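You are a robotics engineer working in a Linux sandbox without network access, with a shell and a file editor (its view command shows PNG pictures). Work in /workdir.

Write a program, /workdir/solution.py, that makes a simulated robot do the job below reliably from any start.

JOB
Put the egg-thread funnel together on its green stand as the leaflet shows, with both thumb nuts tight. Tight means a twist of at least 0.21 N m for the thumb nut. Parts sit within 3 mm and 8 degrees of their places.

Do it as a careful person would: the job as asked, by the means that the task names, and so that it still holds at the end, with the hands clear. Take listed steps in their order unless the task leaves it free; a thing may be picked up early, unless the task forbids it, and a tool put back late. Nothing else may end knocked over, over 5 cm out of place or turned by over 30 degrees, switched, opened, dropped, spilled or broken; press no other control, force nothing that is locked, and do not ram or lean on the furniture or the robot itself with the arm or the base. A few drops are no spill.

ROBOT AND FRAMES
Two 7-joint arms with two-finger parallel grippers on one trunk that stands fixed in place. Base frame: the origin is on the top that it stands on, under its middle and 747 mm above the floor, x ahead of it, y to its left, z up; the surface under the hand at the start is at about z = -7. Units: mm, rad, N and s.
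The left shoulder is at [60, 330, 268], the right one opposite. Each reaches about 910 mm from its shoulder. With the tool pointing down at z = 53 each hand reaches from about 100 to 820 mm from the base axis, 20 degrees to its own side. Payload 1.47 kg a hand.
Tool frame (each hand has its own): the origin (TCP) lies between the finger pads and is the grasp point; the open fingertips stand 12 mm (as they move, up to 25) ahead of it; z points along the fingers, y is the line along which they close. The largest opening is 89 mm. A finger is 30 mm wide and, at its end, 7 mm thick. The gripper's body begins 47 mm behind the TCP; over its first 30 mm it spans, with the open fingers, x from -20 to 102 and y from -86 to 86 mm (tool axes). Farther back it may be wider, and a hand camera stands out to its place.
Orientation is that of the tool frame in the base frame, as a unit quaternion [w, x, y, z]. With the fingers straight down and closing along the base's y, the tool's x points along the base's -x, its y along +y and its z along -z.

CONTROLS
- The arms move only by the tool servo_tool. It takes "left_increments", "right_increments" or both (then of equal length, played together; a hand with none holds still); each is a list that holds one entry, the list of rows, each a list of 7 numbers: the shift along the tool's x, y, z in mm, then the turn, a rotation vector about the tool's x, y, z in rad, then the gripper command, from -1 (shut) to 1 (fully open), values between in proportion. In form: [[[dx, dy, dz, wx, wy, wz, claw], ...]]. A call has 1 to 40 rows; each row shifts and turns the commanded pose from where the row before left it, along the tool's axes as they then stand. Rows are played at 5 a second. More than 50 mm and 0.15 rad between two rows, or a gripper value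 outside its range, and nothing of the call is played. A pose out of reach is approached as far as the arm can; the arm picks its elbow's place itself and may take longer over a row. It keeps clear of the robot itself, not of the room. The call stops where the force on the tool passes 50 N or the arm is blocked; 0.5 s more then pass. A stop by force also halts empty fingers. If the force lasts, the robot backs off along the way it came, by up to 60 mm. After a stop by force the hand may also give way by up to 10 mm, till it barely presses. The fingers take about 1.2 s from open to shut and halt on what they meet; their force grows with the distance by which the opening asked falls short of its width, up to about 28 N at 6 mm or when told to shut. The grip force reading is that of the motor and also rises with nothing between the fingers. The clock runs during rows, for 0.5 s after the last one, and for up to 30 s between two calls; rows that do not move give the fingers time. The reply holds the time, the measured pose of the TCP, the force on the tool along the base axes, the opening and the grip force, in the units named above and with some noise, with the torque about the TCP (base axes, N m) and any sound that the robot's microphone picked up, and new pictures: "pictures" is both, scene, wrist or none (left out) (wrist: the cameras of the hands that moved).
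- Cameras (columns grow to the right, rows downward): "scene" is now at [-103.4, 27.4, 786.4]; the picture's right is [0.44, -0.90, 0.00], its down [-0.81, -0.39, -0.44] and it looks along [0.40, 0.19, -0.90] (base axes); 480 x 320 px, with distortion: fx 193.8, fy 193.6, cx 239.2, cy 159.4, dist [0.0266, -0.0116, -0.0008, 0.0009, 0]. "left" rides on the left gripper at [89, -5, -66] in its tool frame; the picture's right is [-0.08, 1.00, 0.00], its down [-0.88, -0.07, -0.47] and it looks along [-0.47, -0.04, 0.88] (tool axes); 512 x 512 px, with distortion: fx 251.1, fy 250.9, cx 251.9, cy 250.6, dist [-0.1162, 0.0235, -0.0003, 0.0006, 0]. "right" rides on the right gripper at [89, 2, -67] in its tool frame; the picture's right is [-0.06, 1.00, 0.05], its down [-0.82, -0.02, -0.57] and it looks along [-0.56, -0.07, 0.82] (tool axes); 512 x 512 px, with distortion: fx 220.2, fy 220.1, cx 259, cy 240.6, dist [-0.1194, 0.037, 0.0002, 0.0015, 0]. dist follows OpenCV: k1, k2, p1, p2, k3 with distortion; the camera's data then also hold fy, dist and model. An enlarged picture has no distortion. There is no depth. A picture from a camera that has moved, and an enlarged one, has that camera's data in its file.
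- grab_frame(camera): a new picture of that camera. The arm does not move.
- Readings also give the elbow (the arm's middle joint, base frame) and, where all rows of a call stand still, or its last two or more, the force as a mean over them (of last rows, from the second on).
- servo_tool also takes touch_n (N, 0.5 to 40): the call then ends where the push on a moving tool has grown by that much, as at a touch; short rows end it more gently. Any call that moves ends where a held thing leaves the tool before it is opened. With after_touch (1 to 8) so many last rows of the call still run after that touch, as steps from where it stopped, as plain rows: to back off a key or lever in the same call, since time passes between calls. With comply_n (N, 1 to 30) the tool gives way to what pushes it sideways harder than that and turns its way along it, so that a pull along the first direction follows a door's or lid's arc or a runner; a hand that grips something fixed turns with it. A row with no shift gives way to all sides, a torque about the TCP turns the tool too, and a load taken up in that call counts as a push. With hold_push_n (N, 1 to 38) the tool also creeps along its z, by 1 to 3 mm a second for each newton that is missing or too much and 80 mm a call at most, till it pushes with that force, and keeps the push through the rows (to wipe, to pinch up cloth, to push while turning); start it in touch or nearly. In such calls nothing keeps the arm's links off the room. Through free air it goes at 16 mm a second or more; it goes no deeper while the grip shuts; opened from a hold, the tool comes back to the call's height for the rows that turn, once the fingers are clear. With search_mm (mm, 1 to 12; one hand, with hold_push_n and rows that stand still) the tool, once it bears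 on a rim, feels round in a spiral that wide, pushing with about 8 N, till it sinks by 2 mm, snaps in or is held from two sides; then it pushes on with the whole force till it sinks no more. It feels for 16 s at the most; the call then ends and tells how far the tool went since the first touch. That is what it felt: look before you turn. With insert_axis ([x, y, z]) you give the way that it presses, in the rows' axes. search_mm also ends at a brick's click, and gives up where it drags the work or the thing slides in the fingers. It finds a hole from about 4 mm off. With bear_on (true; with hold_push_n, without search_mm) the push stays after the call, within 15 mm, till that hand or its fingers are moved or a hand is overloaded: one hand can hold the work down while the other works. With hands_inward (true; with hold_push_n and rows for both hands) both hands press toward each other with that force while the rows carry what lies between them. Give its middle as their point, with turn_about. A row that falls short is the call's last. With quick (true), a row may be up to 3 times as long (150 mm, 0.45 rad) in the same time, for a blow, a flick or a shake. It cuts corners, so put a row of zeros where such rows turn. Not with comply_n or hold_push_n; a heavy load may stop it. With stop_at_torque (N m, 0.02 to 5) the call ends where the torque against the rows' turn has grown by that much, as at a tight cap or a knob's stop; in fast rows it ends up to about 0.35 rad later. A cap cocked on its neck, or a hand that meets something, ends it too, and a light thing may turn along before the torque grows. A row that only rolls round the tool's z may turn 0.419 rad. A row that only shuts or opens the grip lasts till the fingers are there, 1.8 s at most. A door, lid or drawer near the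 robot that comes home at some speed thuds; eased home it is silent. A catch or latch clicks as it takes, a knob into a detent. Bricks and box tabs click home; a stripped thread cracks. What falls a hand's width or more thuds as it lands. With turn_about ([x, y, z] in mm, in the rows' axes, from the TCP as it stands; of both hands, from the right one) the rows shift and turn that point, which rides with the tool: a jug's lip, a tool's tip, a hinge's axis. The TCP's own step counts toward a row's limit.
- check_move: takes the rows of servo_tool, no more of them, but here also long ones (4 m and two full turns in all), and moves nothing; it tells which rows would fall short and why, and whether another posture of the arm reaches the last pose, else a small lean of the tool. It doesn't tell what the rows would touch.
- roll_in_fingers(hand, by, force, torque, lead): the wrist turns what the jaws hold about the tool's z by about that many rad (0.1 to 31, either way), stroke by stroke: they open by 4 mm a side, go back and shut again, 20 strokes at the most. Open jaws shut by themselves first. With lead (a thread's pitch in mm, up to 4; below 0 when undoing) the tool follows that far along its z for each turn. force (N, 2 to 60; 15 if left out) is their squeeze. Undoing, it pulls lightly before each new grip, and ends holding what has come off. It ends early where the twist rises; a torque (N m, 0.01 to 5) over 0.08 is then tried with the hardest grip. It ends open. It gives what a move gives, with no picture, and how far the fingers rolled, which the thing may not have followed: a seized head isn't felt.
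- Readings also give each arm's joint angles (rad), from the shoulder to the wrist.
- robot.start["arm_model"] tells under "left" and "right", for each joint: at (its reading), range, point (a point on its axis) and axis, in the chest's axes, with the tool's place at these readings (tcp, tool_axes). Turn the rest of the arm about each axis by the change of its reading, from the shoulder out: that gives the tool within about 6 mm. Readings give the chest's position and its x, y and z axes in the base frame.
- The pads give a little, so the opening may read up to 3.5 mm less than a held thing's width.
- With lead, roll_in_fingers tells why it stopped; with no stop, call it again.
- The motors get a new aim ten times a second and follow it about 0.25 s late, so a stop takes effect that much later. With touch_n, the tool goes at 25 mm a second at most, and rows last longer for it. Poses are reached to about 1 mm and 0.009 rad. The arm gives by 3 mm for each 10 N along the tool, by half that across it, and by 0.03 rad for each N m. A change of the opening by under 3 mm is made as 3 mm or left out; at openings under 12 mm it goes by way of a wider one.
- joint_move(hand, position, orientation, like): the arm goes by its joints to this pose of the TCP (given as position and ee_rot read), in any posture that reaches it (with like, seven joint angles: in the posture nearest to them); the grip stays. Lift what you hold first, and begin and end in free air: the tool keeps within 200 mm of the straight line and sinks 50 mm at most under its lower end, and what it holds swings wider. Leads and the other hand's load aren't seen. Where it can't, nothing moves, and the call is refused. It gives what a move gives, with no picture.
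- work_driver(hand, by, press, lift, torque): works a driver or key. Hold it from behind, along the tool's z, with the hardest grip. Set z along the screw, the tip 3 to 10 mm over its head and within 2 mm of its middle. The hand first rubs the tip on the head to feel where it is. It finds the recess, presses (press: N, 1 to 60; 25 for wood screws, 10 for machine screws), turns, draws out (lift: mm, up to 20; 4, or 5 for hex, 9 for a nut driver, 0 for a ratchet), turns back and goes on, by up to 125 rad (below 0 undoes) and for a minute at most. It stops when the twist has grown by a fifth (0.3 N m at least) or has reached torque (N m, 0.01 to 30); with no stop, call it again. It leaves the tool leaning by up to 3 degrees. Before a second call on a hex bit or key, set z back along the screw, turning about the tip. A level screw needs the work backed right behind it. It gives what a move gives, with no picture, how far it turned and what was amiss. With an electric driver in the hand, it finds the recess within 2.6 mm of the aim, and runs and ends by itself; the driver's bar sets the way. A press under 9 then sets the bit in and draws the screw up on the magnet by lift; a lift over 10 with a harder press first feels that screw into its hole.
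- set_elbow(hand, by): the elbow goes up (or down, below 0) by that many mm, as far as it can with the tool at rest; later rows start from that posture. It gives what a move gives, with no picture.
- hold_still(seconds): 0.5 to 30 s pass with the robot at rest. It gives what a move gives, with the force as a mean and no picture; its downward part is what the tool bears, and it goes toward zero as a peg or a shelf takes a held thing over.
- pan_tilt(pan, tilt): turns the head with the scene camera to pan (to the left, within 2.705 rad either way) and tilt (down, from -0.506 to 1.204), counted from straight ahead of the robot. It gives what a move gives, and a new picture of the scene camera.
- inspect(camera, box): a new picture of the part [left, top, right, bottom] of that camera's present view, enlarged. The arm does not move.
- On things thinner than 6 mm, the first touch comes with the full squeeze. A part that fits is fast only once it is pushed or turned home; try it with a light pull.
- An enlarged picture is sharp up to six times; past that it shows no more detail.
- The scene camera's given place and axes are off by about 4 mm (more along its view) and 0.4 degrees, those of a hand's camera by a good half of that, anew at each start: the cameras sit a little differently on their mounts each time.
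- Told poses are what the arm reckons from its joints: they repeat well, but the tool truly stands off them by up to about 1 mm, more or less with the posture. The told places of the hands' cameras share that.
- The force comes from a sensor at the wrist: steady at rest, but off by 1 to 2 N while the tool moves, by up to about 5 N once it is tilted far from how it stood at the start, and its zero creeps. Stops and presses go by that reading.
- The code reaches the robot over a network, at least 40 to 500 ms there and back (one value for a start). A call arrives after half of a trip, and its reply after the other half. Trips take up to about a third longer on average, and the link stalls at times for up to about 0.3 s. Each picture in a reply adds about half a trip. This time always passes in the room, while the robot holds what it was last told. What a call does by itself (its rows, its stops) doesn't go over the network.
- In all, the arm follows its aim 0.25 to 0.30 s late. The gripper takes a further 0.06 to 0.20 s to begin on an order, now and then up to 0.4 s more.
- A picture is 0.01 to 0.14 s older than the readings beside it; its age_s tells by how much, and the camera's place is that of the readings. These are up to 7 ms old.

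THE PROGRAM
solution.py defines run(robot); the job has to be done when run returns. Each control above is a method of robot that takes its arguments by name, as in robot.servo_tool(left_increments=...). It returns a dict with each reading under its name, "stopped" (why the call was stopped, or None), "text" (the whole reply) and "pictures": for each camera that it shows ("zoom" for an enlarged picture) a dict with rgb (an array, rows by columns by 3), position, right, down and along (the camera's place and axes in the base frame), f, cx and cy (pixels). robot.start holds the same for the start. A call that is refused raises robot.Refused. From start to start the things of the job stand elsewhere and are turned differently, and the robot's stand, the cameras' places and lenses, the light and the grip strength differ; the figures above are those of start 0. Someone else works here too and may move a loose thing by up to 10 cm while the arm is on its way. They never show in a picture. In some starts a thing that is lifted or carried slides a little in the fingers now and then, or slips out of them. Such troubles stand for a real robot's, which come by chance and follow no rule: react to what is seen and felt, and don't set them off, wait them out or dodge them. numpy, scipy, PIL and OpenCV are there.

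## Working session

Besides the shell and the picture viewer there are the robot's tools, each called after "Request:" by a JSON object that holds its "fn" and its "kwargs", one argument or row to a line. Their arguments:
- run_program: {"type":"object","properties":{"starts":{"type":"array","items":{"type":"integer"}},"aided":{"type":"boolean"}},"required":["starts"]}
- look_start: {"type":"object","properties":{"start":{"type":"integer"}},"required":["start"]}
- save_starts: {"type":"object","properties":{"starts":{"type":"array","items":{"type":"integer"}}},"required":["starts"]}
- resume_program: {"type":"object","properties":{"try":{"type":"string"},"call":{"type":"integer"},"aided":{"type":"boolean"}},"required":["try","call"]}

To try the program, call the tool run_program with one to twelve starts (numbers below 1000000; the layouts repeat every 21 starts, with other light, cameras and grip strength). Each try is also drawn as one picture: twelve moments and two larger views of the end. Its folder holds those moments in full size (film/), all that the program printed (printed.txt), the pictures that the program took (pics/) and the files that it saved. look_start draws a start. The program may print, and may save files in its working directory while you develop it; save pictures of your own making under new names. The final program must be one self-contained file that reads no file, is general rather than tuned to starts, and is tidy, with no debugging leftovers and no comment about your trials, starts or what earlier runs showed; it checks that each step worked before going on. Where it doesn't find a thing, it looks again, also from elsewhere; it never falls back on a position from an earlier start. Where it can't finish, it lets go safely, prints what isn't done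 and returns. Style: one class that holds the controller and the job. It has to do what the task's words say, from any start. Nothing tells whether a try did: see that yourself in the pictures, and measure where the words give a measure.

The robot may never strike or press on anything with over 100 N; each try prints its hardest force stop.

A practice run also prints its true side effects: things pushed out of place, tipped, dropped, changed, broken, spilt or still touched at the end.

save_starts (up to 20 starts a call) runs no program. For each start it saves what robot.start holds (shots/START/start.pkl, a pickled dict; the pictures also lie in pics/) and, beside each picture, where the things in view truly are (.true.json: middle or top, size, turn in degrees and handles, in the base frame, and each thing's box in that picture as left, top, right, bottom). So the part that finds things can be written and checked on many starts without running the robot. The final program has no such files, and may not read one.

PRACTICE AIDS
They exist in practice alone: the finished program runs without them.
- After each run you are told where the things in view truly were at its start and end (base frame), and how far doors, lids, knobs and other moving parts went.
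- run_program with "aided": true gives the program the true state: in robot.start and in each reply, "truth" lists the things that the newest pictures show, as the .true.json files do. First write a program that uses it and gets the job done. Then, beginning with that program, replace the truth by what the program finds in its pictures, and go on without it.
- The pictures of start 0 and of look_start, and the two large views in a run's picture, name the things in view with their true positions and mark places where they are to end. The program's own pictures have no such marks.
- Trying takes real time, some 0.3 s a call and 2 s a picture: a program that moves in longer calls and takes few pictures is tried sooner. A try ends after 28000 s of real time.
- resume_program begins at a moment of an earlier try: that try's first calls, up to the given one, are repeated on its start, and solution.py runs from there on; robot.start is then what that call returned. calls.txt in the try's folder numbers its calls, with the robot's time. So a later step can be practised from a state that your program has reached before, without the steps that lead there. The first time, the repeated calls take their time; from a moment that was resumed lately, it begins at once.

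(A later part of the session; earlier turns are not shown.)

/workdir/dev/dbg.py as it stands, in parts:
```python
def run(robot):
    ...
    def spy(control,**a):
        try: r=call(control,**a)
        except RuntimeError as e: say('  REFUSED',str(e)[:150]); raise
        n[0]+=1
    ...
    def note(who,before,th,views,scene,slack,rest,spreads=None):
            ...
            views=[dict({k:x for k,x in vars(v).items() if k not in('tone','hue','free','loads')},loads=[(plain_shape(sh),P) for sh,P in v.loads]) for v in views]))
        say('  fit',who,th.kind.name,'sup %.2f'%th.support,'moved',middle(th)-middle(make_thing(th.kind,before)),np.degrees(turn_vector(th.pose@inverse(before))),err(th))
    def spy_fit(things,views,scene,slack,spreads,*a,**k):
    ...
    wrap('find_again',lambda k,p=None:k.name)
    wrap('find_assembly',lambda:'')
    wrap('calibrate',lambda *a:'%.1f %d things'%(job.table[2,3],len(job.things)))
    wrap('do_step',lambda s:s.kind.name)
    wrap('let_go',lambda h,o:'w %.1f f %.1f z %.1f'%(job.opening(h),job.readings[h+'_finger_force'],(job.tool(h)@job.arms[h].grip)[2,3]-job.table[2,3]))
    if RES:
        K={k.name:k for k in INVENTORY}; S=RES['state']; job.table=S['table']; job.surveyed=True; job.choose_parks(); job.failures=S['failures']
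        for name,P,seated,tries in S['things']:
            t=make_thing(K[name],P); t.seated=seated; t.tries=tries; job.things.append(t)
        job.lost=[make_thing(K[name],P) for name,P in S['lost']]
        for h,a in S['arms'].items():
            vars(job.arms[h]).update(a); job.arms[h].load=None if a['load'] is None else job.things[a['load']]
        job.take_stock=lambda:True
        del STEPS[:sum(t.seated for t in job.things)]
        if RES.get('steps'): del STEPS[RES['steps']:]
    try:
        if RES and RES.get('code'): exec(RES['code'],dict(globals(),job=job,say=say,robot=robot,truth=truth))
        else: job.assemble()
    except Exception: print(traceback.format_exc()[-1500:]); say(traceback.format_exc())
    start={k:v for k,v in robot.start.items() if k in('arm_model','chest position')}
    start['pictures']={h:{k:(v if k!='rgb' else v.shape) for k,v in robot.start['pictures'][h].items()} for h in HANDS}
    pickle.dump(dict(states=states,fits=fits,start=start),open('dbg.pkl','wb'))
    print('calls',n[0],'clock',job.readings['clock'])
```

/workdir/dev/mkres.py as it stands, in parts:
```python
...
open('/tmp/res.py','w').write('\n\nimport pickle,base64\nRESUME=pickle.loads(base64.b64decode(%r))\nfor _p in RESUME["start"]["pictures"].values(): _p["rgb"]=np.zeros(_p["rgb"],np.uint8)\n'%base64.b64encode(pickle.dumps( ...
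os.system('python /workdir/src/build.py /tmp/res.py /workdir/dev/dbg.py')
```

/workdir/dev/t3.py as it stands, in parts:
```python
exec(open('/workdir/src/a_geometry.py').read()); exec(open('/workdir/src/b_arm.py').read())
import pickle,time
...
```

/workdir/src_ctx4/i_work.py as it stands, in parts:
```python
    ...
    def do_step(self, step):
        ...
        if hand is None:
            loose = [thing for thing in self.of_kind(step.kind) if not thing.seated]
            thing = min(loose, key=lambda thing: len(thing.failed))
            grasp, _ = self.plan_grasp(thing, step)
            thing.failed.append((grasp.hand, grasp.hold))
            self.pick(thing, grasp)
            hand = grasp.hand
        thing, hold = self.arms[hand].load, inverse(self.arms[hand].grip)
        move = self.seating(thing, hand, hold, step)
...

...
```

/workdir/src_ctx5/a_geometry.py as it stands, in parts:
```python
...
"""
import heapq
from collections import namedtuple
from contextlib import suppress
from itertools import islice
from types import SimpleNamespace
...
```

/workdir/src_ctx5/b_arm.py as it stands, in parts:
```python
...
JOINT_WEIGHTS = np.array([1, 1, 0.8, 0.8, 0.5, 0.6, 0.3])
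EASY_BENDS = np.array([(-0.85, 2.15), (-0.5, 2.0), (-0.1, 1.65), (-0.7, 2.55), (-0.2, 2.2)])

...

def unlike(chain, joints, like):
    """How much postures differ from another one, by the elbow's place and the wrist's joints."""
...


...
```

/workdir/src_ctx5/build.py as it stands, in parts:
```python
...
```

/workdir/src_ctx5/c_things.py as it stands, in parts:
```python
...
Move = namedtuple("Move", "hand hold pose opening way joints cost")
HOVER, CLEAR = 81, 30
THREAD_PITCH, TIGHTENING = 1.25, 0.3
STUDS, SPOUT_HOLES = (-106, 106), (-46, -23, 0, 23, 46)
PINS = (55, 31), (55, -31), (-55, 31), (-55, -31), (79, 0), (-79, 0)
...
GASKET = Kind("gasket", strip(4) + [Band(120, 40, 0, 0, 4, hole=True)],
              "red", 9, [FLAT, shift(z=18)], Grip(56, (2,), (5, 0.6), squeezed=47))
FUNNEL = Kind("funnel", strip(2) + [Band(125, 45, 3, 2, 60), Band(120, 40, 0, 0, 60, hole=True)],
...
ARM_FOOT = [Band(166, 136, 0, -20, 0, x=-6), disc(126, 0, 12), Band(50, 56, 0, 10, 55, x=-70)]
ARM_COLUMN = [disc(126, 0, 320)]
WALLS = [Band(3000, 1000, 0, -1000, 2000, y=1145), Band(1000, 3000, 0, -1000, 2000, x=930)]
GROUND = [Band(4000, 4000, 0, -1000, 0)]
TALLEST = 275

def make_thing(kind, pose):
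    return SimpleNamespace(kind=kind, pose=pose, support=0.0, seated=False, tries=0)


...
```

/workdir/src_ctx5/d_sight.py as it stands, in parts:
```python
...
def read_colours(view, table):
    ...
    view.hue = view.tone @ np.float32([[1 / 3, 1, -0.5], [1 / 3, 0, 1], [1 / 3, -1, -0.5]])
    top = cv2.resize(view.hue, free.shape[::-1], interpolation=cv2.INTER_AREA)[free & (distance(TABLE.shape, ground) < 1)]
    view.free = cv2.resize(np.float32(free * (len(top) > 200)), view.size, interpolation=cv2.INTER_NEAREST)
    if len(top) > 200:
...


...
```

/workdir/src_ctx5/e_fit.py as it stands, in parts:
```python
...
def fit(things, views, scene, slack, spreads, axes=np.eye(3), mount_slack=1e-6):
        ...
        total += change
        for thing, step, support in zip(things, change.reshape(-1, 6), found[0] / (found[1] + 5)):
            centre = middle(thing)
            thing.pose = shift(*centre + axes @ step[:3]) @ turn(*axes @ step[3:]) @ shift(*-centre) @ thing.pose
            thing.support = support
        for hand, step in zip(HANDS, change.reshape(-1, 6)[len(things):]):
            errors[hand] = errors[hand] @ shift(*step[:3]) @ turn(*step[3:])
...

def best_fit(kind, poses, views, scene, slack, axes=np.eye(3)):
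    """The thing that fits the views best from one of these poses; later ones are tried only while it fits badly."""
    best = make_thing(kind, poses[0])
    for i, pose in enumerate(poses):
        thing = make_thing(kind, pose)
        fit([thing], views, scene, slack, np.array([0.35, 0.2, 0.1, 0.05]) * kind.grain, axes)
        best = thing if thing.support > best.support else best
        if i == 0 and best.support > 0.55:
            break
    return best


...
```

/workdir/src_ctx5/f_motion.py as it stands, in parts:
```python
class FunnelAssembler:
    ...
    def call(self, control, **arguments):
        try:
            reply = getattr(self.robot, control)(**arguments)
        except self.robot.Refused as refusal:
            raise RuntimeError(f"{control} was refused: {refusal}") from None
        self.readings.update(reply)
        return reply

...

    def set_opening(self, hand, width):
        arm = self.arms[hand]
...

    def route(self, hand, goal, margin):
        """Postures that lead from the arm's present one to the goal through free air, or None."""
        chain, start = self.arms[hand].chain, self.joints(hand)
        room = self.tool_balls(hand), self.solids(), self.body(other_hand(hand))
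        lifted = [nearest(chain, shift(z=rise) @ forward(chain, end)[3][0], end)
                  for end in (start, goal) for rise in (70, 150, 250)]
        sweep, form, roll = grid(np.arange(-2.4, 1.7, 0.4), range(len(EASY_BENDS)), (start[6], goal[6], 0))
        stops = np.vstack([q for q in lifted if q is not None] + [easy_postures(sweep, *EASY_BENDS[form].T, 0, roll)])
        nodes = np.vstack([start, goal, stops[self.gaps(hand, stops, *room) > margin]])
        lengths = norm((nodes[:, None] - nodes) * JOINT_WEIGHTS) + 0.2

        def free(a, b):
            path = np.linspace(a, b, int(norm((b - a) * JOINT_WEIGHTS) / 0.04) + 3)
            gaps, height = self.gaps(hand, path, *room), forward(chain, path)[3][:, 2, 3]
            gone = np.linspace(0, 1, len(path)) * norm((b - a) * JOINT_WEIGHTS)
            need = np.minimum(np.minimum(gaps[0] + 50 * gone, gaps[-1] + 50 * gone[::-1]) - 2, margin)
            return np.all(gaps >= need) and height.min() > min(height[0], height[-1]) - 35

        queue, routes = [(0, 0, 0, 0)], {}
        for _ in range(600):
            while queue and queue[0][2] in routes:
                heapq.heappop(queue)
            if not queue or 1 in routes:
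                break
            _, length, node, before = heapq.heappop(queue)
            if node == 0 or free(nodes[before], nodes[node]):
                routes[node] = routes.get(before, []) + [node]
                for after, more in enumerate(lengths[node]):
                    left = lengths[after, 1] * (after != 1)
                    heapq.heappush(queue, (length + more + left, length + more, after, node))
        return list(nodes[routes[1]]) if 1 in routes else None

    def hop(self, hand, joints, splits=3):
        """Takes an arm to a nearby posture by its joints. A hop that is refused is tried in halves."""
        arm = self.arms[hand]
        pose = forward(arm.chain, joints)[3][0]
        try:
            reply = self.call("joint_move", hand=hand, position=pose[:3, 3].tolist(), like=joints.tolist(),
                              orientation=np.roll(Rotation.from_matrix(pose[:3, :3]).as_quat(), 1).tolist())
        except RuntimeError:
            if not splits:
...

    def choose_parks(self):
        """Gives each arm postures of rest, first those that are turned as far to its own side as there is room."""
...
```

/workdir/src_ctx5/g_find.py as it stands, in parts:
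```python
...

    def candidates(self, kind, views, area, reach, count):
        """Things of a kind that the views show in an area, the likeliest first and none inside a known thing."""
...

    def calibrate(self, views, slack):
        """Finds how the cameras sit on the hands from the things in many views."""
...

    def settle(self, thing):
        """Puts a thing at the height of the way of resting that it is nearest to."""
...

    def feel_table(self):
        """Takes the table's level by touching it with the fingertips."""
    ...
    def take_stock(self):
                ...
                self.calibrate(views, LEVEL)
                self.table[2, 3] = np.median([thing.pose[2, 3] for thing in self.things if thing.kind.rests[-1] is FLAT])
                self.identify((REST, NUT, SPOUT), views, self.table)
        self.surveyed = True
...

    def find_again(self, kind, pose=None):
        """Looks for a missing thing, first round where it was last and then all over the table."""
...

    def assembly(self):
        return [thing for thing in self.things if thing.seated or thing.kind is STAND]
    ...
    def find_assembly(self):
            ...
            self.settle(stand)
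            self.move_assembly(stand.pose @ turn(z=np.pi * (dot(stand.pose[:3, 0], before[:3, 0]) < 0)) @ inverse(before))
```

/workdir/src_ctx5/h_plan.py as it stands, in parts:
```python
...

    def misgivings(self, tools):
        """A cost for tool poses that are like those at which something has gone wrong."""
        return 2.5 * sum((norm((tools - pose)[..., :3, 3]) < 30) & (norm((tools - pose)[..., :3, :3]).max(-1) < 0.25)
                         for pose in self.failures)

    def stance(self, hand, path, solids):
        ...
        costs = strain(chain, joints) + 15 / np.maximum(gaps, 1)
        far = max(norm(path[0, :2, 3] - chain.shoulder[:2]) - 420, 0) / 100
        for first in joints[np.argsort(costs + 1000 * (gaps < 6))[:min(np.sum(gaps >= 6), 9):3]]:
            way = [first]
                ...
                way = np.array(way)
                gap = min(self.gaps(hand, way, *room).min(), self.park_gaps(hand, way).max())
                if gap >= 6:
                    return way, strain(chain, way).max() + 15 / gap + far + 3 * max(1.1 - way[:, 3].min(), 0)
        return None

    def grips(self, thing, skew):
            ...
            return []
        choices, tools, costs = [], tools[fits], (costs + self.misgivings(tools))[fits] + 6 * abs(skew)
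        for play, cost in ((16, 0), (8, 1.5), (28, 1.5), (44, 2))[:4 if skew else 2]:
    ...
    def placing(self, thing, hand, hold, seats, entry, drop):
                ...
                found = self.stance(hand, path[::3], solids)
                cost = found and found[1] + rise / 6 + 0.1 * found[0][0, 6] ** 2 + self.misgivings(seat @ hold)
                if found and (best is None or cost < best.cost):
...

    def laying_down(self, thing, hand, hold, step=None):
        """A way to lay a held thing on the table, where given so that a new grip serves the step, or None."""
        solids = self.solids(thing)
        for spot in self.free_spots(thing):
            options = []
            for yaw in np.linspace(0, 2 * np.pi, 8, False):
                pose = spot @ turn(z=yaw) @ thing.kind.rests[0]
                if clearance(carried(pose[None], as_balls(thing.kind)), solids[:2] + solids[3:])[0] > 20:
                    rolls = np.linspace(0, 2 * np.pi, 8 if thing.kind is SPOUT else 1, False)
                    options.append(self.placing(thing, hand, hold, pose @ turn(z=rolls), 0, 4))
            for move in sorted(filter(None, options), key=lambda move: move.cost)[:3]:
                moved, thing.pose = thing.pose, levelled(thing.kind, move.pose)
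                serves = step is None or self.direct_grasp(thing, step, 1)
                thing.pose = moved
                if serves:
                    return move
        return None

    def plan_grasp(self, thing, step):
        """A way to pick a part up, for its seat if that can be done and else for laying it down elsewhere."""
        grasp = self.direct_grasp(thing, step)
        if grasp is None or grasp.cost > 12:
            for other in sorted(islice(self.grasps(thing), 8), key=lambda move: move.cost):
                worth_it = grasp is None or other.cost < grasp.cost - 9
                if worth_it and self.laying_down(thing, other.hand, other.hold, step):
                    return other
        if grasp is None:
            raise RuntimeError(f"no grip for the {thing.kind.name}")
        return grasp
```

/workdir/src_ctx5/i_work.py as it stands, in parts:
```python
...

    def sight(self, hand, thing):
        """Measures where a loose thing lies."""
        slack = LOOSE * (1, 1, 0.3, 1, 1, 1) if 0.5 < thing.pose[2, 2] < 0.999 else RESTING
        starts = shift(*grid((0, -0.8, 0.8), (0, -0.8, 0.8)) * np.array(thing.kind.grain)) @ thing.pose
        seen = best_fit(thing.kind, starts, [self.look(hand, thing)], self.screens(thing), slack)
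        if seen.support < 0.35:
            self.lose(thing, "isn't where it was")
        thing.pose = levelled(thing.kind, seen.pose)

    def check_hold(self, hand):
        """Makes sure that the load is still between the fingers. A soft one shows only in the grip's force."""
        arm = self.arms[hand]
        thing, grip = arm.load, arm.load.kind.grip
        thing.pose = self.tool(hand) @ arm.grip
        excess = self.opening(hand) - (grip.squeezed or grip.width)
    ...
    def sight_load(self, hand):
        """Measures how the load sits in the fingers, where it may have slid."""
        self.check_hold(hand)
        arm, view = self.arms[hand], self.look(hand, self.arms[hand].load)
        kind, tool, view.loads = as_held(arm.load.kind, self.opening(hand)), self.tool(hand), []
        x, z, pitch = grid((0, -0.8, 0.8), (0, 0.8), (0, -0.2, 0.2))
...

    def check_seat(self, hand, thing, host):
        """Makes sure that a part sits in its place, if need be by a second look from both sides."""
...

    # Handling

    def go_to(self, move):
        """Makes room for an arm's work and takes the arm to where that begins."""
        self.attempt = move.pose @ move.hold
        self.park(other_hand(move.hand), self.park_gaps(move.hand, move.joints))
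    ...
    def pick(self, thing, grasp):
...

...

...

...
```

```bash
cd /workdir && export OMP_NUM_THREADS=1 OPENBLAS_NUM_THREADS=1 && sed -n 126,152p runs/025_start7/log.txt | cut -c1-170; cat > /tmp/a.py <<'E'
exec(open('/workdir/dev/replay.py').read()); exec(open('/workdir/dev/top.py').read())
job=job_at('025_start7',(314,'error')); topview(job,'/tmp/t.png')
t=[t for t in job.of_kind(SPOUT) if not t.seated]; print([x.pose for x in t]); t=t[0]
for sk in (0,0.4): print(len(job.grips(t,sk)))
print(len(list(islice(job.grasps(t),20))))
E
python /tmp/a.py
```

```text
276 do_step spout t 545
276 pick spout [73.7 13.9 -0.2] left p60 c9.5 w24 t 545
284   fit sight spout sup 0.70 moved [ 0.6  0.9 -0.2] [0.  0.  0.2] err [ 1.3 -0.2 -0.3] tilt 79.4/79
286   fit sight spout sup 0.74 moved [-0.   0.2 -0.1] [0.  0.  0.1] err [ 1.2 -0.  -0.4] tilt 79.4/79
291 do_step spout t 587
291 lay_down left t 587
296 let_go w 15.2 f 27.9 z 1.3 t 597
298 pick spout [ 441.3 -308.4    0.3] right p64 c7.2 w32 t 600
302   ERROR no free way for the right arm
302 do_step spout t 609
302 pick spout [ 441.3 -308.4    0.3] right p-2 c7.7 w32 t 609
306   fit sight spout sup 0.25 moved [-4.4  0.2 -0.1] [ 0.  -0.  14.3] err [ 1.9 -0.3  0.2] tilt 79.3/79
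306   ERROR the spout isn't where it was
306 do_step spout t 635
307 find_again spout t 637
314   fit candidates spout sup 0.58 moved [-1.1  0.2 -0.5] [-0.   0.   3.2] err [ 0.3  0.4 -0.2] tilt 79.4/79
314   fit candidates spout sup 0.35 moved [-1.1 -0.6  0.1] [-0.  -0.  -4.6] err [  9.2 -12.2   0.4] tilt 79.4/79
314   fit candidates spout sup 0.38 moved [-0.8  0.2 -0.3] [ 0.   0.  -0.8] err [-18.7 -10.    0. ] tilt 79.4/79
314   fit candidates spout sup 0.12 moved [-0.4 -1.1 -0.1] [-0.  -0.   0.3] err [ -3.5 -24.6   0.2] tilt 79.4/79
314   fit candidates spout sup 0.18 moved [-2.9 -3.8 -0.4] [ 0. -0.  0.] err [-13.4 -27.3  -0.1] tilt 79.4/79
314   fit candidates spout sup 0.19 moved [-1.   2.3  0.5] [-0.   0.   1.3] err [-13.1 151.    0.8] tilt 79.4/79
314   fit candidates spout sup 0.22 moved [-3.3  0.3 -0.4] [0.  0.  1.5] err [ -4.3 -21.8  20.2] tilt 9.7/79
314   fit candidates spout sup 0.18 moved [ 0.9 -1.5 -0. ] [-0.   0.   0.2] err [  81.8 -126.6   20.5] tilt 9.7/79
314   fit candidates spout sup 0.11 moved [ 0.4 -3.8 -0.7] [ 0.   0.  -0.6] err [-21.1 107.4  19.8] tilt 9.7/79
314   fit candidates spout sup 0.16 moved [ 1.8 -2.4 -0.4] [0.  0.  0.3] err [-47.2 110.6  20.1] tilt 9.7/79
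314   ERROR no grip for the spout
314 do_step spout t 651
[array([[  -0.07,    0.93,   -0.35,  442.54],
       [  -0.17,   -0.36,   -0.92, -288.77],
       [  -0.98,   -0.  ,    0.18,   -3.96],
       [   0.  ,    0.  ,    0.  ,    1.  ]]), array([[   0.18,    0.17,    0.97,  396.45],
       [  -0.03,    0.99,   -0.16, -314.62],
       [  -0.98,    0.  ,    0.18,   -3.47],
       [   0.  ,    0.  ,    0.  ,    1.  ]])]
0
0
0
```

```bash
cd /workdir && export OMP_NUM_THREADS=1 OPENBLAS_NUM_THREADS=1 && cat > /tmp/e.py <<'E'
import sys,re; sys.path.insert(0,'/workdir')
from sub import sub
s=open('src/f_motion.py').read()
a=s.index('    def route('); b=s.index('    def choose_parks(')
s=s[:a]+'''    def route(self, hand, goal, margin):
        """Postures that lead from the arm's present one to the goal through free air, or None.

        Trees of ways grow from both ends, first toward likely stops and then at random, till they meet.
        """
        chain, ends = self.arms[hand].chain, np.array([self.joints(hand), goal])
        room = self.tool_balls(hand), self.solids(), self.body(other_hand(hand))
        end_gaps = self.gaps(hand, ends, *room)

        def advance(a, b):
            path = np.linspace(a, b, int(apart(a, b) / 0.04) + 2)
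            need = np.minimum((end_gaps + 50 * apart(path[:, None], ends)).min(1) - 2, margin)
            free = self.gaps(hand, path, *room) >= need
            return b if free.all() else path[np.argmin(free) * 2 // 3]

        def grow(tree, target):
            way = min(tree, key=lambda way: apart(way[-1], target))
            tree.append(way + [advance(way[-1], target)])
            return tree[-1]

        lifted = [nearest(chain, shift(z=rise) @ forward(chain, end)[3][0], end)
                  for rise in (50, 110, 180, 260) for end in ends]
        sweep, form, roll = grid(np.arange(-2.4, 1.7, 0.4), range(len(EASY_BENDS)), ends[:, 6])
        easy = easy_postures(sweep, *EASY_BENDS[form].T, 0, roll)
        targets = [goal] + [joints for joints in lifted if joints is not None]
        targets += list(easy[np.argsort(apart(easy[:, None], ends).sum(1))[:12]])
        targets += list(np.clip(self.random.normal(np.tile(ends, (40, 1)), 0.6), *(0.95 * chain.limits.T)))
        trees = [[ends[0]]], [[ends[1]]]
        for target, side in product(targets, (1, -1)):
            first = grow(trees[::side][0], target)
            second = grow(trees[::side][1], first[-1])
            if first[-1] is second[-1]:
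                way, stops = (first + second[-2::-1])[::side], []
                while len(way) > 1:
                    way = way[next(k for k in range(len(way) - 1, 0, -1) if k == 1 or advance(way[0], way[k]) is way[k]):]
                    stops.append(way[0])
                return stops
        return None

    def hop(self, hand, joints, refusals=2):
        """Takes an arm straight to a posture by its joints, in halves where that is a long way or is refused."""
        arm, start = self.arms[hand], self.joints(hand)
        tools = forward(arm.chain, np.linspace(start, joints, 8))[3]
        turning, heights = norm(turn_vector(inverse(tools[:-1]) @ tools[1:])).sum(), tools[:, 2, 3]
        if np.all(np.abs(joints - start) < LONGEST_HOP) and turning < 2.2 and heights.min() > heights[::7].min() - 35:
            try:
                return self.move_joints(hand, tools[-1], joints)
            except self.robot.Refused:
                refusals -= 1
        if refusals < 0:
            raise RuntimeError(f"the {hand} arm refuses its way")
        self.hop(hand, (start + joints) / 2, refusals)
        self.hop(hand, joints, refusals)

    def travel(self, hand, goal):
        stops = self.route(hand, goal, 25) or self.route(hand, goal, 10)
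        if not stops:
            raise RuntimeError(f"no free way for the {hand} arm")
        for joints in stops:
            self.hop(hand, joints)

'''+s[b:]
open('src/f_motion.py','w').write(s)
sub('src/f_motion.py','''        try:
            reply = getattr(self.robot, control)(**arguments)
        except self.robot.Refused as refusal:
            raise RuntimeError(f"{control} was refused: {refusal}") from None
''','''        reply = getattr(self.robot, control)(**arguments)
''')
sub('src/f_motion.py','''    def set_opening(''','''    def move_joints(self, hand, pose, joints):
        arm, orientation = self.arms[hand], np.roll(Rotation.from_matrix(pose[:3, :3]).as_quat(), 1)
        reply = self.call("joint_move", hand=hand, position=pose[:3, 3].tolist(), orientation=orientation.tolist(),
                          like=joints.tolist())
        arm.aim = self.tool(hand) if reply["stopped"] else pose
        if reply["stopped"]:
            raise RuntimeError(f"the {hand} arm was stopped: {reply['stopped']}")
        if unlike(arm.chain, self.joints(hand), joints)[0] > 0.5:
            raise RuntimeError(f"the {hand} arm took another posture")

    def set_opening(''')
sub('src/i_work.py','except RuntimeError as trouble','except (RuntimeError, self.robot.Refused) as trouble')
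sub('src/a_geometry.py','import heapq\n','')
sub('src/a_geometry.py','import islice','import islice, product')
sub('src/b_arm.py','EASY_BENDS =','LONGEST_HOP = np.array([1.3, 1.3, 1.3, 1.3, 1.3, 1.3, 1.8])\nEASY_BENDS =')
sub('src/b_arm.py','def unlike(','''def apart(joints, others):
    return norm((joints - others) * JOINT_WEIGHTS)


def unlike(''')
sub('dev/dbg.py',"except RuntimeError as e: say('  REFUSED',str(e)[:150]); raise","except robot.Refused as e: n[0]+=1; say('  REFUSED',control,str(e)[:150]); raise")
E
python /tmp/e.py; cat > /tmp/a.py <<'E'
exec(open('/workdir/dev/replay.py').read())
G=[[ 0.9,0.67,0.81,1.76,-0.37,1.66,-2.88],[-2.63,1.39,1.26,3.04,-0.7,1.12,-1.59],[1.36,0.66,0.38,1.69,-0.48,1.68,2.97],[2.68,1.63,-1.1,2.86,1.23,0.59,0.93],[0.9,0.67,0.81,1.76,-0.37,1.66,-2.88],[-2.27,1.37,1.14,2.86,-1.03,0.25,-0.99]]
for (run,n,h),q in zip((('025_start7',110,'right'),('025_start19',146,'right'),('025_start17',220,'left'),('025_start0',335,'right'),('025_start7',257,'right'),('025_start7',302,'right')),G):
    job=job_at(run,(n,'error'))
    for m in (25,10):
        t0=time.time(); r=job.route(h,np.array(q),m); print(run,m,r and len(r),r and '%.1f/%.1f'%(sum(apart(a,b) for a,b in zip([job.joints(h)]+r,r)),apart(job.joints(h),np.array(q))),'%.1f s'%(time.time()-t0))
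E
python /tmp/a.py
```

```text
025_start7 25 4 3.2/3.1 2.1 s
025_start7 10 3 3.1/3.1 0.7 s
025_start19 25 4 4.4/2.5 1.2 s
025_start19 10 2 4.0/2.5 1.4 s
025_start17 25 2 2.2/2.2 0.9 s
025_start17 10 2 2.2/2.2 0.6 s
025_start0 25 None None 4.6 s
025_start0 10 3 6.2/3.6 4.1 s
025_start7 25 4 3.0/2.8 2.0 s
025_start7 10 3 3.1/2.8 0.9 s
025_start7 25 2 3.3/2.4 1.2 s
025_start7 10 2 3.4/2.4 1.3 s
```

```bash
cd /workdir && export OMP_NUM_THREADS=1 OPENBLAS_NUM_THREADS=1 && cat > /tmp/e.py <<'E'
import sys,re; sys.path.insert(0,'/workdir')
from sub import sub
sub('src/c_things.py','ARM_COLUMN = [disc(126, 0, 320)]','ARM_COLUMN = [disc(122, 0, 35), disc(133, 35, 320)]')
sub('src/c_things.py','squeezed=47','squeezed=45')
sub('src/h_plan.py','''    def misgivings(self, tools):
        """A cost for tool poses that are like those at which something has gone wrong."""
        return 2.5 * sum((norm((tools - pose)[..., :3, 3]) < 30) & (norm((tools - pose)[..., :3, :3]).max(-1) < 0.25)
                         for pose in self.failures)
''','''    def misgivings(self, tools, *hands):
        """How often something has gone wrong for these hands at tool poses like these."""
        return sum((norm((tools - pose)[..., :3, 3]) < 30) & (norm((tools - pose)[..., :3, :3]).max(-1) < 0.25)
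                   for hand, pose in self.failures if hand in hands)
''')
sub('src/h_plan.py','''                gap = min(self.gaps(hand, way, *room).min(), self.park_gaps(hand, way).max())
                if gap >= 6:
                    return way, strain(chain, way).max() + 15 / gap + far + 3 * max(1.1 - way[:, 3].min(), 0)
''','''                gap = min(self.gaps(hand, way, *room).min(), self.park_gaps(hand, way).max() - 14)
                if gap >= 6:
                    return way, strain(chain, way).max() + 15 / gap + handicap + 3 * max(1.1 - way[:, 3].min(), 0)
''')
sub('src/h_plan.py','''        far = max(norm(path[0, :2, 3] - chain.shoulder[:2]) - 420, 0) / 100
''','''        handicap = max(norm(path[0, :2, 3] - chain.shoulder[:2]) - 420, 0) / 100
        handicap += 2 * self.misgivings(path[0], hand) ** 2
''')
sub('src/h_plan.py','(costs + self.misgivings(tools))[fits]','(costs + 2 * self.misgivings(tools, *HANDS))[fits]')
sub('src/h_plan.py',' + self.misgivings(seat @ hold)','')
s=open('src/h_plan.py').read()
a=s.index('    def laying_down(')
s=s[:a]+'''    def laying_down(self, thing, hand, hold, step=None):
        """A way to lay a held thing on the table, or None. With a step, the new grip for it counts into the cost."""
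        solids, held_at, best = self.solids(thing), thing.pose, None
        rolls = turn(z=np.linspace(0, 2 * np.pi, 8 if thing.kind is SPOUT else 1, False))
        for spot in self.free_spots(thing):
            poses = spot @ turn(z=np.linspace(0, 2 * np.pi, 8, False)) @ thing.kind.rests[0]
            poses = poses[clearance(carried(poses, as_balls(thing.kind)), solids[:2] + solids[3:]) > 20]
            moves = filter(None, (self.placing(thing, hand, hold, pose @ rolls, 0, 4) for pose in poses))
            for move in sorted(moves, key=lambda move: move.cost)[:4]:
                thing.pose = levelled(thing.kind, move.pose)
                grasp = self.direct_grasp(thing, step, 2) if step else move
                thing.pose = held_at
                if grasp and (best is None or move.cost + grasp.cost < best.cost):
                    best = move._replace(cost=move.cost + grasp.cost)
            if best and best.cost < 9:
                break
        return best

    def plan_grasp(self, thing, step):
        """A way to pick a part up, for its seat if that is easy enough and else for laying it down elsewhere."""
        grasp = self.direct_grasp(thing, step)
        if grasp is None or grasp.cost > 10:
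            for other in sorted(islice(self.grasps(thing), 8), key=lambda move: move.cost):
                worth_it = grasp is None or other.cost < grasp.cost - 7
                if worth_it and self.laying_down(thing, other.hand, other.hold, step):
                    return other
        if grasp is None:
            raise RuntimeError(f"no grip for the {thing.kind.name}")
        return grasp
'''
open('src/h_plan.py','w').write(s)
sub('src/i_work.py','self.attempt = move.pose @ move.hold','self.attempt = move.hand, move.pose @ move.hold')
sub('src/i_work.py','self.misgivings(move.pose @ move.hold) < 7','self.misgivings(move.pose @ move.hold, hand) < 3')
E
python /tmp/e.py; (python dev/t10.py 0 1 2 3 4 5 6 7 8 9 > /tmp/o1 & python dev/t10.py 10 11 12 13 14 15 16 17 18 19 > /tmp/o2; wait); cat /tmp/o1 /tmp/o2 | sed -E 's/(pan|pla|gas|fun|sie|lid|nut):[lr] p-?[0-9]+>p-?[0-9]+(\^[0-9]+)? c[0-4]\.[0-9]( \|)? //g'
```

```text
0 REGRASP[170. 258.](l p44SKEW-0.4 9.9)spo:l p64>p-16^6 c3.5 | spo:l p-6>p-85^10 c6.9 | spo:r p2>p-77^18 c8.6 | spo:l p21>p79^15 c10.4 | spo:r p56>p-23^9 c4.9 | nut:l p0>p-0 c6.0 | 37 s
1 pla:l p8>p8 c5.6 | spo:l p41>p-39^15 c8.0 | spo:l p10>p-70^12 c5.6 | spo:l p6>p85^10 c7.5 | spo:l p56>p-23^9 c3.8 | spo:l p-23>p-23^6 c5.1 | REGRASP[ 180. -332.](l p-11 3.7)22 s
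2 spo:l p21>p79^14 c7.7 | spo:l p10>p-70^12 c5.3 | spo:l p10>p-70^14 c5.0 | spo:l p10>p-70^12 c6.0 | spo:l p2>p-77^2 c6.1 | 12 s
3 spo:l p-6>p-85^16 c9.3 | spo:r p56>p-23^9 c5.2 | spo:l p56>p-23^9 c4.3 | spo:l p64>p-15^6 c4.5 | spo:r p64>p-15^6 c5.9 | REGRASP[  95. -252.](l p-23 4.3)20 s
4 spo:l p48>p-31^12 c5.6 | spo:l p10>p-70^14 c10.6 | spo:l p2>p-77^12 c6.0 | spo:l p64>p-15^6 c4.7 | spo:l p10>p-70^12 c6.2 | 14 s
5 spo:l p41>p-39^15 c4.7 | spo:l p56>p-23^9 c6.6 | spo:l p17>p-62^16 c6.0 | spo:l p64>p-16^6 c5.5 | spo:l p48>p-31^12 c5.1 | 14 s
6 pla:r p-0>p0 c5.6 | spo:r p41>p-39^15 c5.8 | spo:r p48>p-31^12 c4.7 | spo:l p64>p-16^6 c3.7 | spo:r p64>p-16^6 c3.7 | spo:r p33>p-46^16 c7.1 | 14 s
7 pla:l p-8>p-8 c7.1 | spo:l p17>p-62^16 c5.9 | spo:l p56>p-23^9 c6.2 | spo:l p10>p-70^12 c4.4 | spo:l p64>p-16^6 c4.2 | spo:r p-33>p46^16 c13.3 | 15 s
8 pla:l p0>p0 c5.5 | spo:l p10>p-70^12 c6.1 | spo:l p33>p-46^16 c5.8 | spo:l p10>p-70^14 c5.7 | spo:l p64>p-15^6 c5.6 | spo:l p10>p-70^12 c4.7 | 13 s
9 pan:l p17>p17 c5.8 | spo:r p64>p-15^6 c5.2 | spo:l p10>p-70^14 c6.0 | spo:l p10>p-70^14 c6.5 | spo:l p10>p-70^14 c4.9 | spo:l p41>p-39^15 c6.1 | 13 s
10 spo:r p2>p-77^12 c4.8 | spo:r p2>p-77^12 c5.3 | spo:r p41>p-39^15 c6.5 | spo:r p2>p-77^12 c10.8 | spo:r p-23>p-23^6 c5.8 | REGRASP[  25. -444.](r p-23 4.2)23 s
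11 pla:l p-8>p-8 c7.1 | spo:l p-6>p-85^10 c4.9 | spo:r p41>p-39^15 c8.1 | spo:l p-6>p-85^10 c8.9 | spo:l p56>p-23^9 c4.3 | spo:r p48>p-31^12 c7.5 | REGRASP[111. -42.](l p-23 1.0)21 s
12 pla:l p-8>p-8 c6.7 | spo:l p10>p-70^12 c4.7 | spo:l p64>p-16^6 c5.1 | spo:l p2>p-77^12 c6.2 | spo:l p64SKEW-0.4>p-14^12 c8.1 | spo:l p64>p-16^6 c5.3 | 15 s
13 spo:l p10>p-70^12 c5.4 | spo:l p10>p-70^12 c5.8 | spo:l p48>p-31^12 c5.7 | spo:l p10>p-70^12 c5.8 | spo:l p10>p-70^12 c4.8 | REGRASP[ 154. -293.](l p-23 3.6)19 s
14 pan:r p17>p17 c5.0 | pla:l p-8>p-8 c5.1 | spo:l p48>p-31^12 c4.5 | spo:l p56>p-23^9 c4.8 | spo:l p2>p-77^18 c6.4 | spo:l p41>p-39^15 c5.8 | spo:l p48>p-31^12 c7.3 | nut:l p0>p0 c10.0 | 12 s
15 spo:r p2>p-77^12 c8.3 | spo:l p6>p85^10 c6.8 | spo:l p56>p-23^9 c5.4 | spo:l p10>p-70^12 c5.9 | spo:l p2>p-77^12 c6.0 | 13 s
16 spo:l p64>p-15^6 c5.0 | spo:l p6>p85^10 c8.5 | spo:l p-6>p-85^16 c8.1 | spo:l p-2>p77^12 c5.7 | spo:l p10>p-70^12 c5.3 | REGRASP[  82. -241.](l p-23 3.6)20 s
17 pla:l p-0>p-0 c5.8 | REGRASP[ 95. 248.](l p60SKEW0.8 16.5)spo:l p10>p-70^12 c4.2 | spo:l p10>p-70^12 c5.7 | spo:r p10>p-70^12 c8.0 | REGRASP[141.  -5.](r p37 3.6)spo:r p64>p-16^6 c5.7 | spo:l p64>p-16^6 c5.4 | 38 s
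18 spo:l p10>p-70^12 c4.2 | spo:l p10>p-70^12 c6.3 | REGRASP[107. -14.](l p37 4.0)spo:r p64>p-15^6 c5.1 | spo:r p56>p-23^9 c5.6 | spo:r p56>p-23^9 c4.4 | 28 s
19 pla:l p-8>p-8 c6.6 | spo:l p-2>p77^12 c6.3 | spo:l p10>p-70^12 c5.4 | spo:l p-10>p70^12 c6.8 | REGRASP[94. 33.](r p44 4.3)spo:r p56>p-23^9 c5.3 | REGRASP[176.  -4.](l p6 7.8)spo:r p56>p-23^9 c4.8 | 42 s
```

```bash
cd /workdir && export OMP_NUM_THREADS=1 OPENBLAS_NUM_THREADS=1 && cat > /tmp/e.py <<'E'
import sys,re; sys.path.insert(0,'/workdir')
from sub import sub
def between(f,a,b,new):
    s=open(f).read(); i=s.index(a); j=s.index(b,i) if b else len(s); open(f,'w').write(s[:i]+new+s[j:])
between('src/g_find.py','    def candidates(','    def calibrate(','''    def candidates(self, kind, views, guesses, slack):
        """A rating and a thing, fitted to the views, for each guess."""
        scene, rated = self.screens(), []
        for score, pose in guesses:
            thing = make_thing(kind, pose)
            fit([thing], views, scene, slack, np.array([0.5, 0.25, 0.1]) * kind.grain)
            rated.append((score + 2 * thing.support, thing))
        return rated

    def adopt(self, candidates, count):
        """Adds so many of the best candidates to the known things, but none that is inside another. Returns them."""
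        found = []
        for rating, thing in sorted(candidates, key=lambda pair: -pair[0]):
            core, rims = np.r_[middle(thing) + 2 * UP, 2].reshape(1, 1, 4), carried(thing.pose, as_balls(thing.kind))
            alike = [(other.kind.shape, other.pose) for other in self.of_kind(thing.kind)]
            if len(found) < count and rating > 1 and clearance(core, self.screens()) > 0 and clearance(rims, alike) > -2.5:
                found.append(thing)
                self.things.append(thing)
        return found

    def missing(self, kind):
        return sum(entry is kind for entry in INVENTORY) - len(self.of_kind(kind))

    def prepare(self, views, known):
        """Readies views for a search by colour that leaves the known solids out."""
        for view in views:
            read_colours(view, self.table)
        for shape, pose in known:
            cover(views, shape, pose)

    def identify(self, kinds, views, area, reach=WHOLE_TABLE):
        """Adds to the known things those of these kinds that are missing and that the views show in an area."""
        self.prepare(views, self.screens())
        for kind in filter(self.missing, kinds):
            guesses = self.guesses(kind, views, area, reach, 4 * self.missing(kind))
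            candidates = self.candidates(kind, views, guesses, LOOSE if kind is LEAFLET else LEVEL)
            for thing in self.adopt(candidates, self.missing(kind)):
                cover(views, kind.shape, thing.pose)

''')
between('src/g_find.py','    def settle(','    def feel_table(','''    def settle(self, thing, limit=np.inf):
        """Puts a thing at the height of the way of resting that it is nearest to, if that is within the limit."""
        height = thing.pose[2, 3] - self.table[2, 3]
        rest = min(thing.kind.rests, key=lambda rest: abs(rest[2, 3] - height) + 50 * abs(rest - thing.pose)[2, 2])
        rise = rest[2, 3] - height
        thing.pose = levelled(thing.kind, shift(z=rise * (abs(rise) < limit)) @ thing.pose)

''')
between('src/g_find.py','    def find_again(','    def assembly(','''    def levels(self, place, radius):
        """Heights over the table of the tops round a place, on which something may have come to lie."""
        rims = [local(place, placed(pose, skin([band], 50)))
                for shape, pose in self.screens() for band in shape if not band.hole]
        return np.array([rim[:, 2].max() for rim in rims if norm(rim[:, :2]).min() < radius and rim[:, 2].max() < 200])

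    def find_again(self, kind, pose=None):
        """Looks for a missing thing, on the table and on other things, first round where it was last and then all over."""
        places = [] if pose is None else [(shift(*pose[:2, 3], self.table[2, 3]), 190, (160, 160))]
        for place, radius, reach in places + [(self.table, 1000, WHOLE_TABLE)]:
            views = self.survey(place, radius)
            self.prepare(views, self.screens())
            candidates = self.candidates(kind, views, self.guesses(kind, views, place, reach, 4), LEVEL)
            self.prepare(views, [(LEAFLET.shape, leaflet.pose) for leaflet in self.of_kind(LEAFLET)])
            raised = [guess for level in np.unique(np.round(self.levels(place, radius) / kind.grain)) * kind.grain
                      for guess in search(kind, kind.rests[0], views, shift(z=level) @ place, reach, 4)]
            raised = sorted(raised, key=lambda guess: -guess[0])[:16] + ([] if pose is None else [(0.5, pose)])
            for thing in self.adopt(candidates + self.candidates(kind, views, raised, LOOSE), 1):
                return self.settle(thing, 3)
        raise RuntimeError(f"the {kind.name} wasn't found")

''')
sub('src/g_find.py','''                self.table[2, 3] = np.median([thing.pose[2, 3] for thing in self.things if thing.kind.rests[-1] is FLAT])
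''','''                on_table = [thing for thing in self.things if thing.kind.rests[-1] is FLAT]
                self.table[2, 3] = np.median([thing.pose[2, 3] for thing in on_table])
''')
sub('src/g_find.py','''            self.move_assembly(stand.pose @ turn(z=np.pi * (dot(stand.pose[:3, 0], before[:3, 0]) < 0)) @ inverse(before))''','''            reversed_ends = dot(stand.pose[:3, 0], before[:3, 0]) < 0
            self.move_assembly(stand.pose @ turn(z=np.pi * reversed_ends) @ inverse(before))''')
sub('src/c_things.py','TALLEST = 275','TALLEST, WHOLE_TABLE = 275, (400, 635)')
sub('src/c_things.py','support=0.0,','support=0.0, shown=0,')
sub('src/d_sight.py','''    top = cv2.resize(view.hue, free.shape[::-1], interpolation=cv2.INTER_AREA)[free & (distance(TABLE.shape, ground) < 1)]
''','''    blocks = cv2.resize(view.hue, free.shape[::-1], interpolation=cv2.INTER_AREA)
    top = blocks[free & (distance(TABLE.shape, ground) < 1)]
''')
sub('src/e_fit.py','''        for thing, step, support in zip(things, change.reshape(-1, 6), found[0] / (found[1] + 5)):''','''        for thing, step, matched, shown in zip(things, change.reshape(-1, 6), *found):''')
sub('src/e_fit.py','            thing.support = support\n','            thing.support, thing.shown = matched / (shown + 5), shown\n')
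sub('src/e_fit.py','''    best = make_thing(kind, poses[0])
    for i, pose in enumerate(poses):
        thing = make_thing(kind, pose)
        fit([thing], views, scene, slack, np.array([0.35, 0.2, 0.1, 0.05]) * kind.grain, axes)
        best = thing if thing.support > best.support else best
        if i == 0 and best.support > 0.55:
            break
    return best
''','''    things = [make_thing(kind, pose) for pose in poses]
    for thing in things:
        if things[0].support < 0.55:
            fit([thing], views, scene, slack, np.array([0.35, 0.2, 0.1, 0.05]) * kind.grain, axes)
    return max(things, key=lambda thing: thing.support)
''')
between('src/i_work.py','    def sight(','    def check_hold(','''    def sight(self, hand, thing):
        """Measures where a loose thing lies, if it shows. Tells whether that is about where it was thought to be."""
        kind, centre, before = thing.kind, shift(*middle(thing)), thing.pose
        slack = LOOSE * (1, 1, 0.3, 1, 1, 1) if 0.5 < before[2, 2] < 0.999 else RESTING
        x, y, swing = kind.grain * np.array(grid((0, -1, 1), (0, -1, 1), (0, -2.4, 2.4)))
        starts = shift(x, y) @ centre @ turn(z=swing / np.ptp(bounds(kind.shape), axis=0).max()) @ inverse(centre) @ before
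        seen = best_fit(kind, starts, [self.look(hand, thing)], self.screens(thing), slack)
        if seen.shown >= 12:
            if seen.support < 0.38:
                self.lose(thing, "isn't where it was")
            thing.pose = levelled(kind, seen.pose)
        return norm(placed(thing.pose - before, skin(kind.shape, 20))).max() < 7

''')
between('src/i_work.py','    def check_seat(','    # Handling','''    def is_home(self, thing, step):
        """Whether a part is where a step puts it. It can't be too deep, so more is forgiven that way."""
        pose = inverse(self.of_kind(step.host)[0].pose @ step.seat) @ thing.pose
        error = middle(make_thing(thing.kind, pose - FLAT))
        aligned = pose[2, 2] > 0.99 and (is_round(thing.kind) or abs(pose[0, 0]) > 0.999)
        return aligned and norm(error[:2]) < 3.3 and -7 < error[2] < 3.3

    def check_seat(self, hand, thing, step):
        """Makes sure that a part sits in its place, if need be by a second look from both sides."""
        host, results = self.of_kind(step.host)[0], []
        on_host = inverse(host.pose) @ thing.pose
        self.sight_host(host, [self.look(hand)])
        thing.pose = host.pose @ on_host
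        for again in (False, True):
            views = self.side_views(hand, 40, thing) if again else [self.look(hand, thing)]
            seen = best_fit(thing.kind, shift(z=np.array([0, 4, 8])) @ thing.pose, views, self.screens(thing), SEATED)
            results += [seen] if seen.support > 0.45 else []
            if results and self.is_home(results[-1], step):
                thing.seated = True
                return
        if not results:
            self.lose(thing, "isn't on its seat")
        thing.pose = results[-1].pose
        raise RuntimeError(f"the {thing.kind.name} doesn't sit right")

''')
sub('src/i_work.py','''        self.sight(hand, thing)
        self.slide(hand, shift(*0.3''','''        if not self.sight(hand, thing):
            return
        self.slide(hand, shift(*0.3''')
sub('src/i_work.py','"""Picks a thing up, with a look at it from afar and one from close by."""','"""Picks a thing up after a look from afar and one from close by, unless it has moved."""')
between('src/i_work.py','    def seat(','    # The job','''    def lower(self, move, step, seat):
        """Lowers the load to its seat, and tries a little to each side where it catches on the way."""
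        hand, hold, height = move.hand, inverse(self.arms[move.hand].grip), step.entry
        for x, y, yaw in FEELING:
            tool = seat @ shift(x, y) @ turn(z=yaw) @ hold
            self.slide(hand, shift(z=height + 6) @ tool, 12)
            self.slide(hand, shift(z=move.way[2] or -1.5) @ tool, 2.5, touch=3)
            height = (self.tool(hand) - tool)[2, 3]
            if height < step.drop + 1:
                return
        raise RuntimeError(f"the {step.kind.name} stopped {height:.0f} mm above its seat")

    def seat(self, move, step):
        """Brings the load over its seat, measures both, lowers it and checks how it sits."""
        hand, arm = move.hand, self.arms[move.hand]
        thing, host = arm.load, self.of_kind(step.host)[0]
        on_host = inverse(host.pose) @ move.pose
        self.go_to(move)
        self.stand_in_doubt = not self.sight_host(host, self.side_views(hand, 30 if is_round(thing.kind) else 70))
        if self.stand_in_doubt:
            raise RuntimeError(f"the {host.kind.name} isn't where it was")
        self.sight_load(hand)
        seat = host.pose @ on_host
        tool = seat @ inverse(arm.grip)
        arm.way_out = shift(z=step.entry + CLEAR) @ tool
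        self.lower(move, step, seat)
        fast = step.kind is not NUT or self.screw(hand, tool[2, 3] - 1)
        self.let_go(hand, move.opening)
        thing.pose, arm.way_out = seat, shift(z=60) @ arm.aim
        self.withdraw(hand)
        if not fast:
            raise RuntimeError(f"the {thing.kind.name} didn't get tight")
        self.check_seat(hand, thing, step)

''')
sub('src/i_work.py','''        for _ in range(6):
            stop = self.roll(hand, 1)''','''        self.check_hold(hand)
        for _ in range(6):
            stop = self.roll(hand, 1)''')
sub('src/i_work.py','''        thing = min((thing for thing in self.of_kind(step.kind) if not thing.seated), key=lambda thing: thing.tries)
''','''        loose = [thing for thing in self.of_kind(step.kind) if not thing.seated]
        for thing in loose:
            if step.kind is not NUT and self.is_home(thing, step):
                thing.seated = True
                return True
        thing = min(loose, key=lambda thing: thing.tries)
''')
sub('src/c_things.py','HOVER, CLEAR = 81, 30\n','HOVER, CLEAR = 81, 30\nFEELING = (0, 0, 0), (1.5, 0, 0), (-1.5, 0, 0), (0, 1.5, 0), (0, -1.5, 0), (0, 0, 0.013), (0, 0, -0.013)\n')
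sub('dev/dbg.py',"    wrap('find_assembly',lambda:'')\n","""    wrap('find_assembly',lambda:'')
    ch=job.check_hold
    def spy_hold(h):
        if job.arms[h].load.kind is GASKET: say('  hold w %.1f f %.1f'%(job.opening(h),job.readings[h+'_finger_force']))
        ch(h)
    job.check_hold=spy_hold
    ad=job.adopt
    def spy_adopt(c,k):
        r=ad(c,k)
        if job.surveyed: say('  adopt',[('%.2f'%a,middle(t).round().tolist(),any(t is x for x in r)) for a,t in sorted(c,key=lambda p:-p[0])[:4]],[err(t) for t in r])
        return r
    job.adopt=spy_adopt
    fa=job.find_again; misses=[0]
    def spy_find(*a):
        try: fa(*a)
        except RuntimeError:
            misses[0]+=1
            if misses[0]>=2: raise KeyError('dev stop: not found twice')
            raise
    job.find_again=spy_find
    sl=job.slide
    def spy_slide(h,goal,step=20.0,touch=None):
        r=sl(h,goal,step,touch)
        if touch==3: say('  lower left %.1f'%(job.tool(h)-goal)[2,3],r,job.readings[h+'_ft_force'],job.readings[h+'_wrist_torque'])
        return r
    job.slide=spy_slide
""")
sub('dev/dbg.py',"        say('  fit',who","        if who!='candidates': say('  fit',who")
E
python /tmp/e.py && cat >> sub.py <<'E'


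def between(f,a,b,new):
    s=open(f).read(); i=s.index(a); j=s.index(b,i) if b else len(s); open(f,'w').write(s[:i]+new+s[j:])
E
cat dev/t9.py; python src/build.py dev/dbg.py; python -c "import solution"
```

```text
exec(open('/workdir/dev/fake.py').read())
for s in map(int,sys.argv[1:]):
    t0=time.time(); d=dataset(s); lv=true_level(d['truth']); views=d['views'][2:]
    job=FunnelAssembler(Fake(s)); job.table=d['table']@shift(z=-5); out=[]
    def err(th):
        tr=[t for t in d['truth'] if NAMES[t['name']] is th.kind]
        if th.kind is LEAFLET: return th.pose[:3,3]-true_pose(tr[0],lv)[:3,3]
        return min((middle(th)-t['centre'] for t in tr),key=norm)
    def note(k,n): out.append('%s '%(k.name.split()[-1][:4])+' '.join('%s%.0f:%.0f'%('|' if i==n else '',100*th.score+200*th.support,norm(err(th))) for i,th in enumerate(job.last[:n+1]) if i>=n-1 or norm(err(th))>6))
    job.note=note
    job.prepare(views); job.identify([LEAFLET,STAND,GASKET,FUNNEL,PLATE,RACK,PAN,SIEVE,LID],views); job.calibrate(views)
    job.prepare(views); job.identify([REST,NUT,SPOUT],views)
    E=np.array([err(t) for t in job.things if t.kind not in (LEAFLET,REST,SPOUT)])
    print(s,'; '.join(out),'lv %.1f'%(job.table[2,3]-lv),'%.0f s'%(time.time()-t0),flush=True)
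    pickle.dump(dict(things=[(t.kind.name,t.pose) for t in job.things],table=job.table,mounts={h:a.mount_error for h,a in job.arms.items()}),open(f'/tmp/world{s}.pkl','wb'))
```

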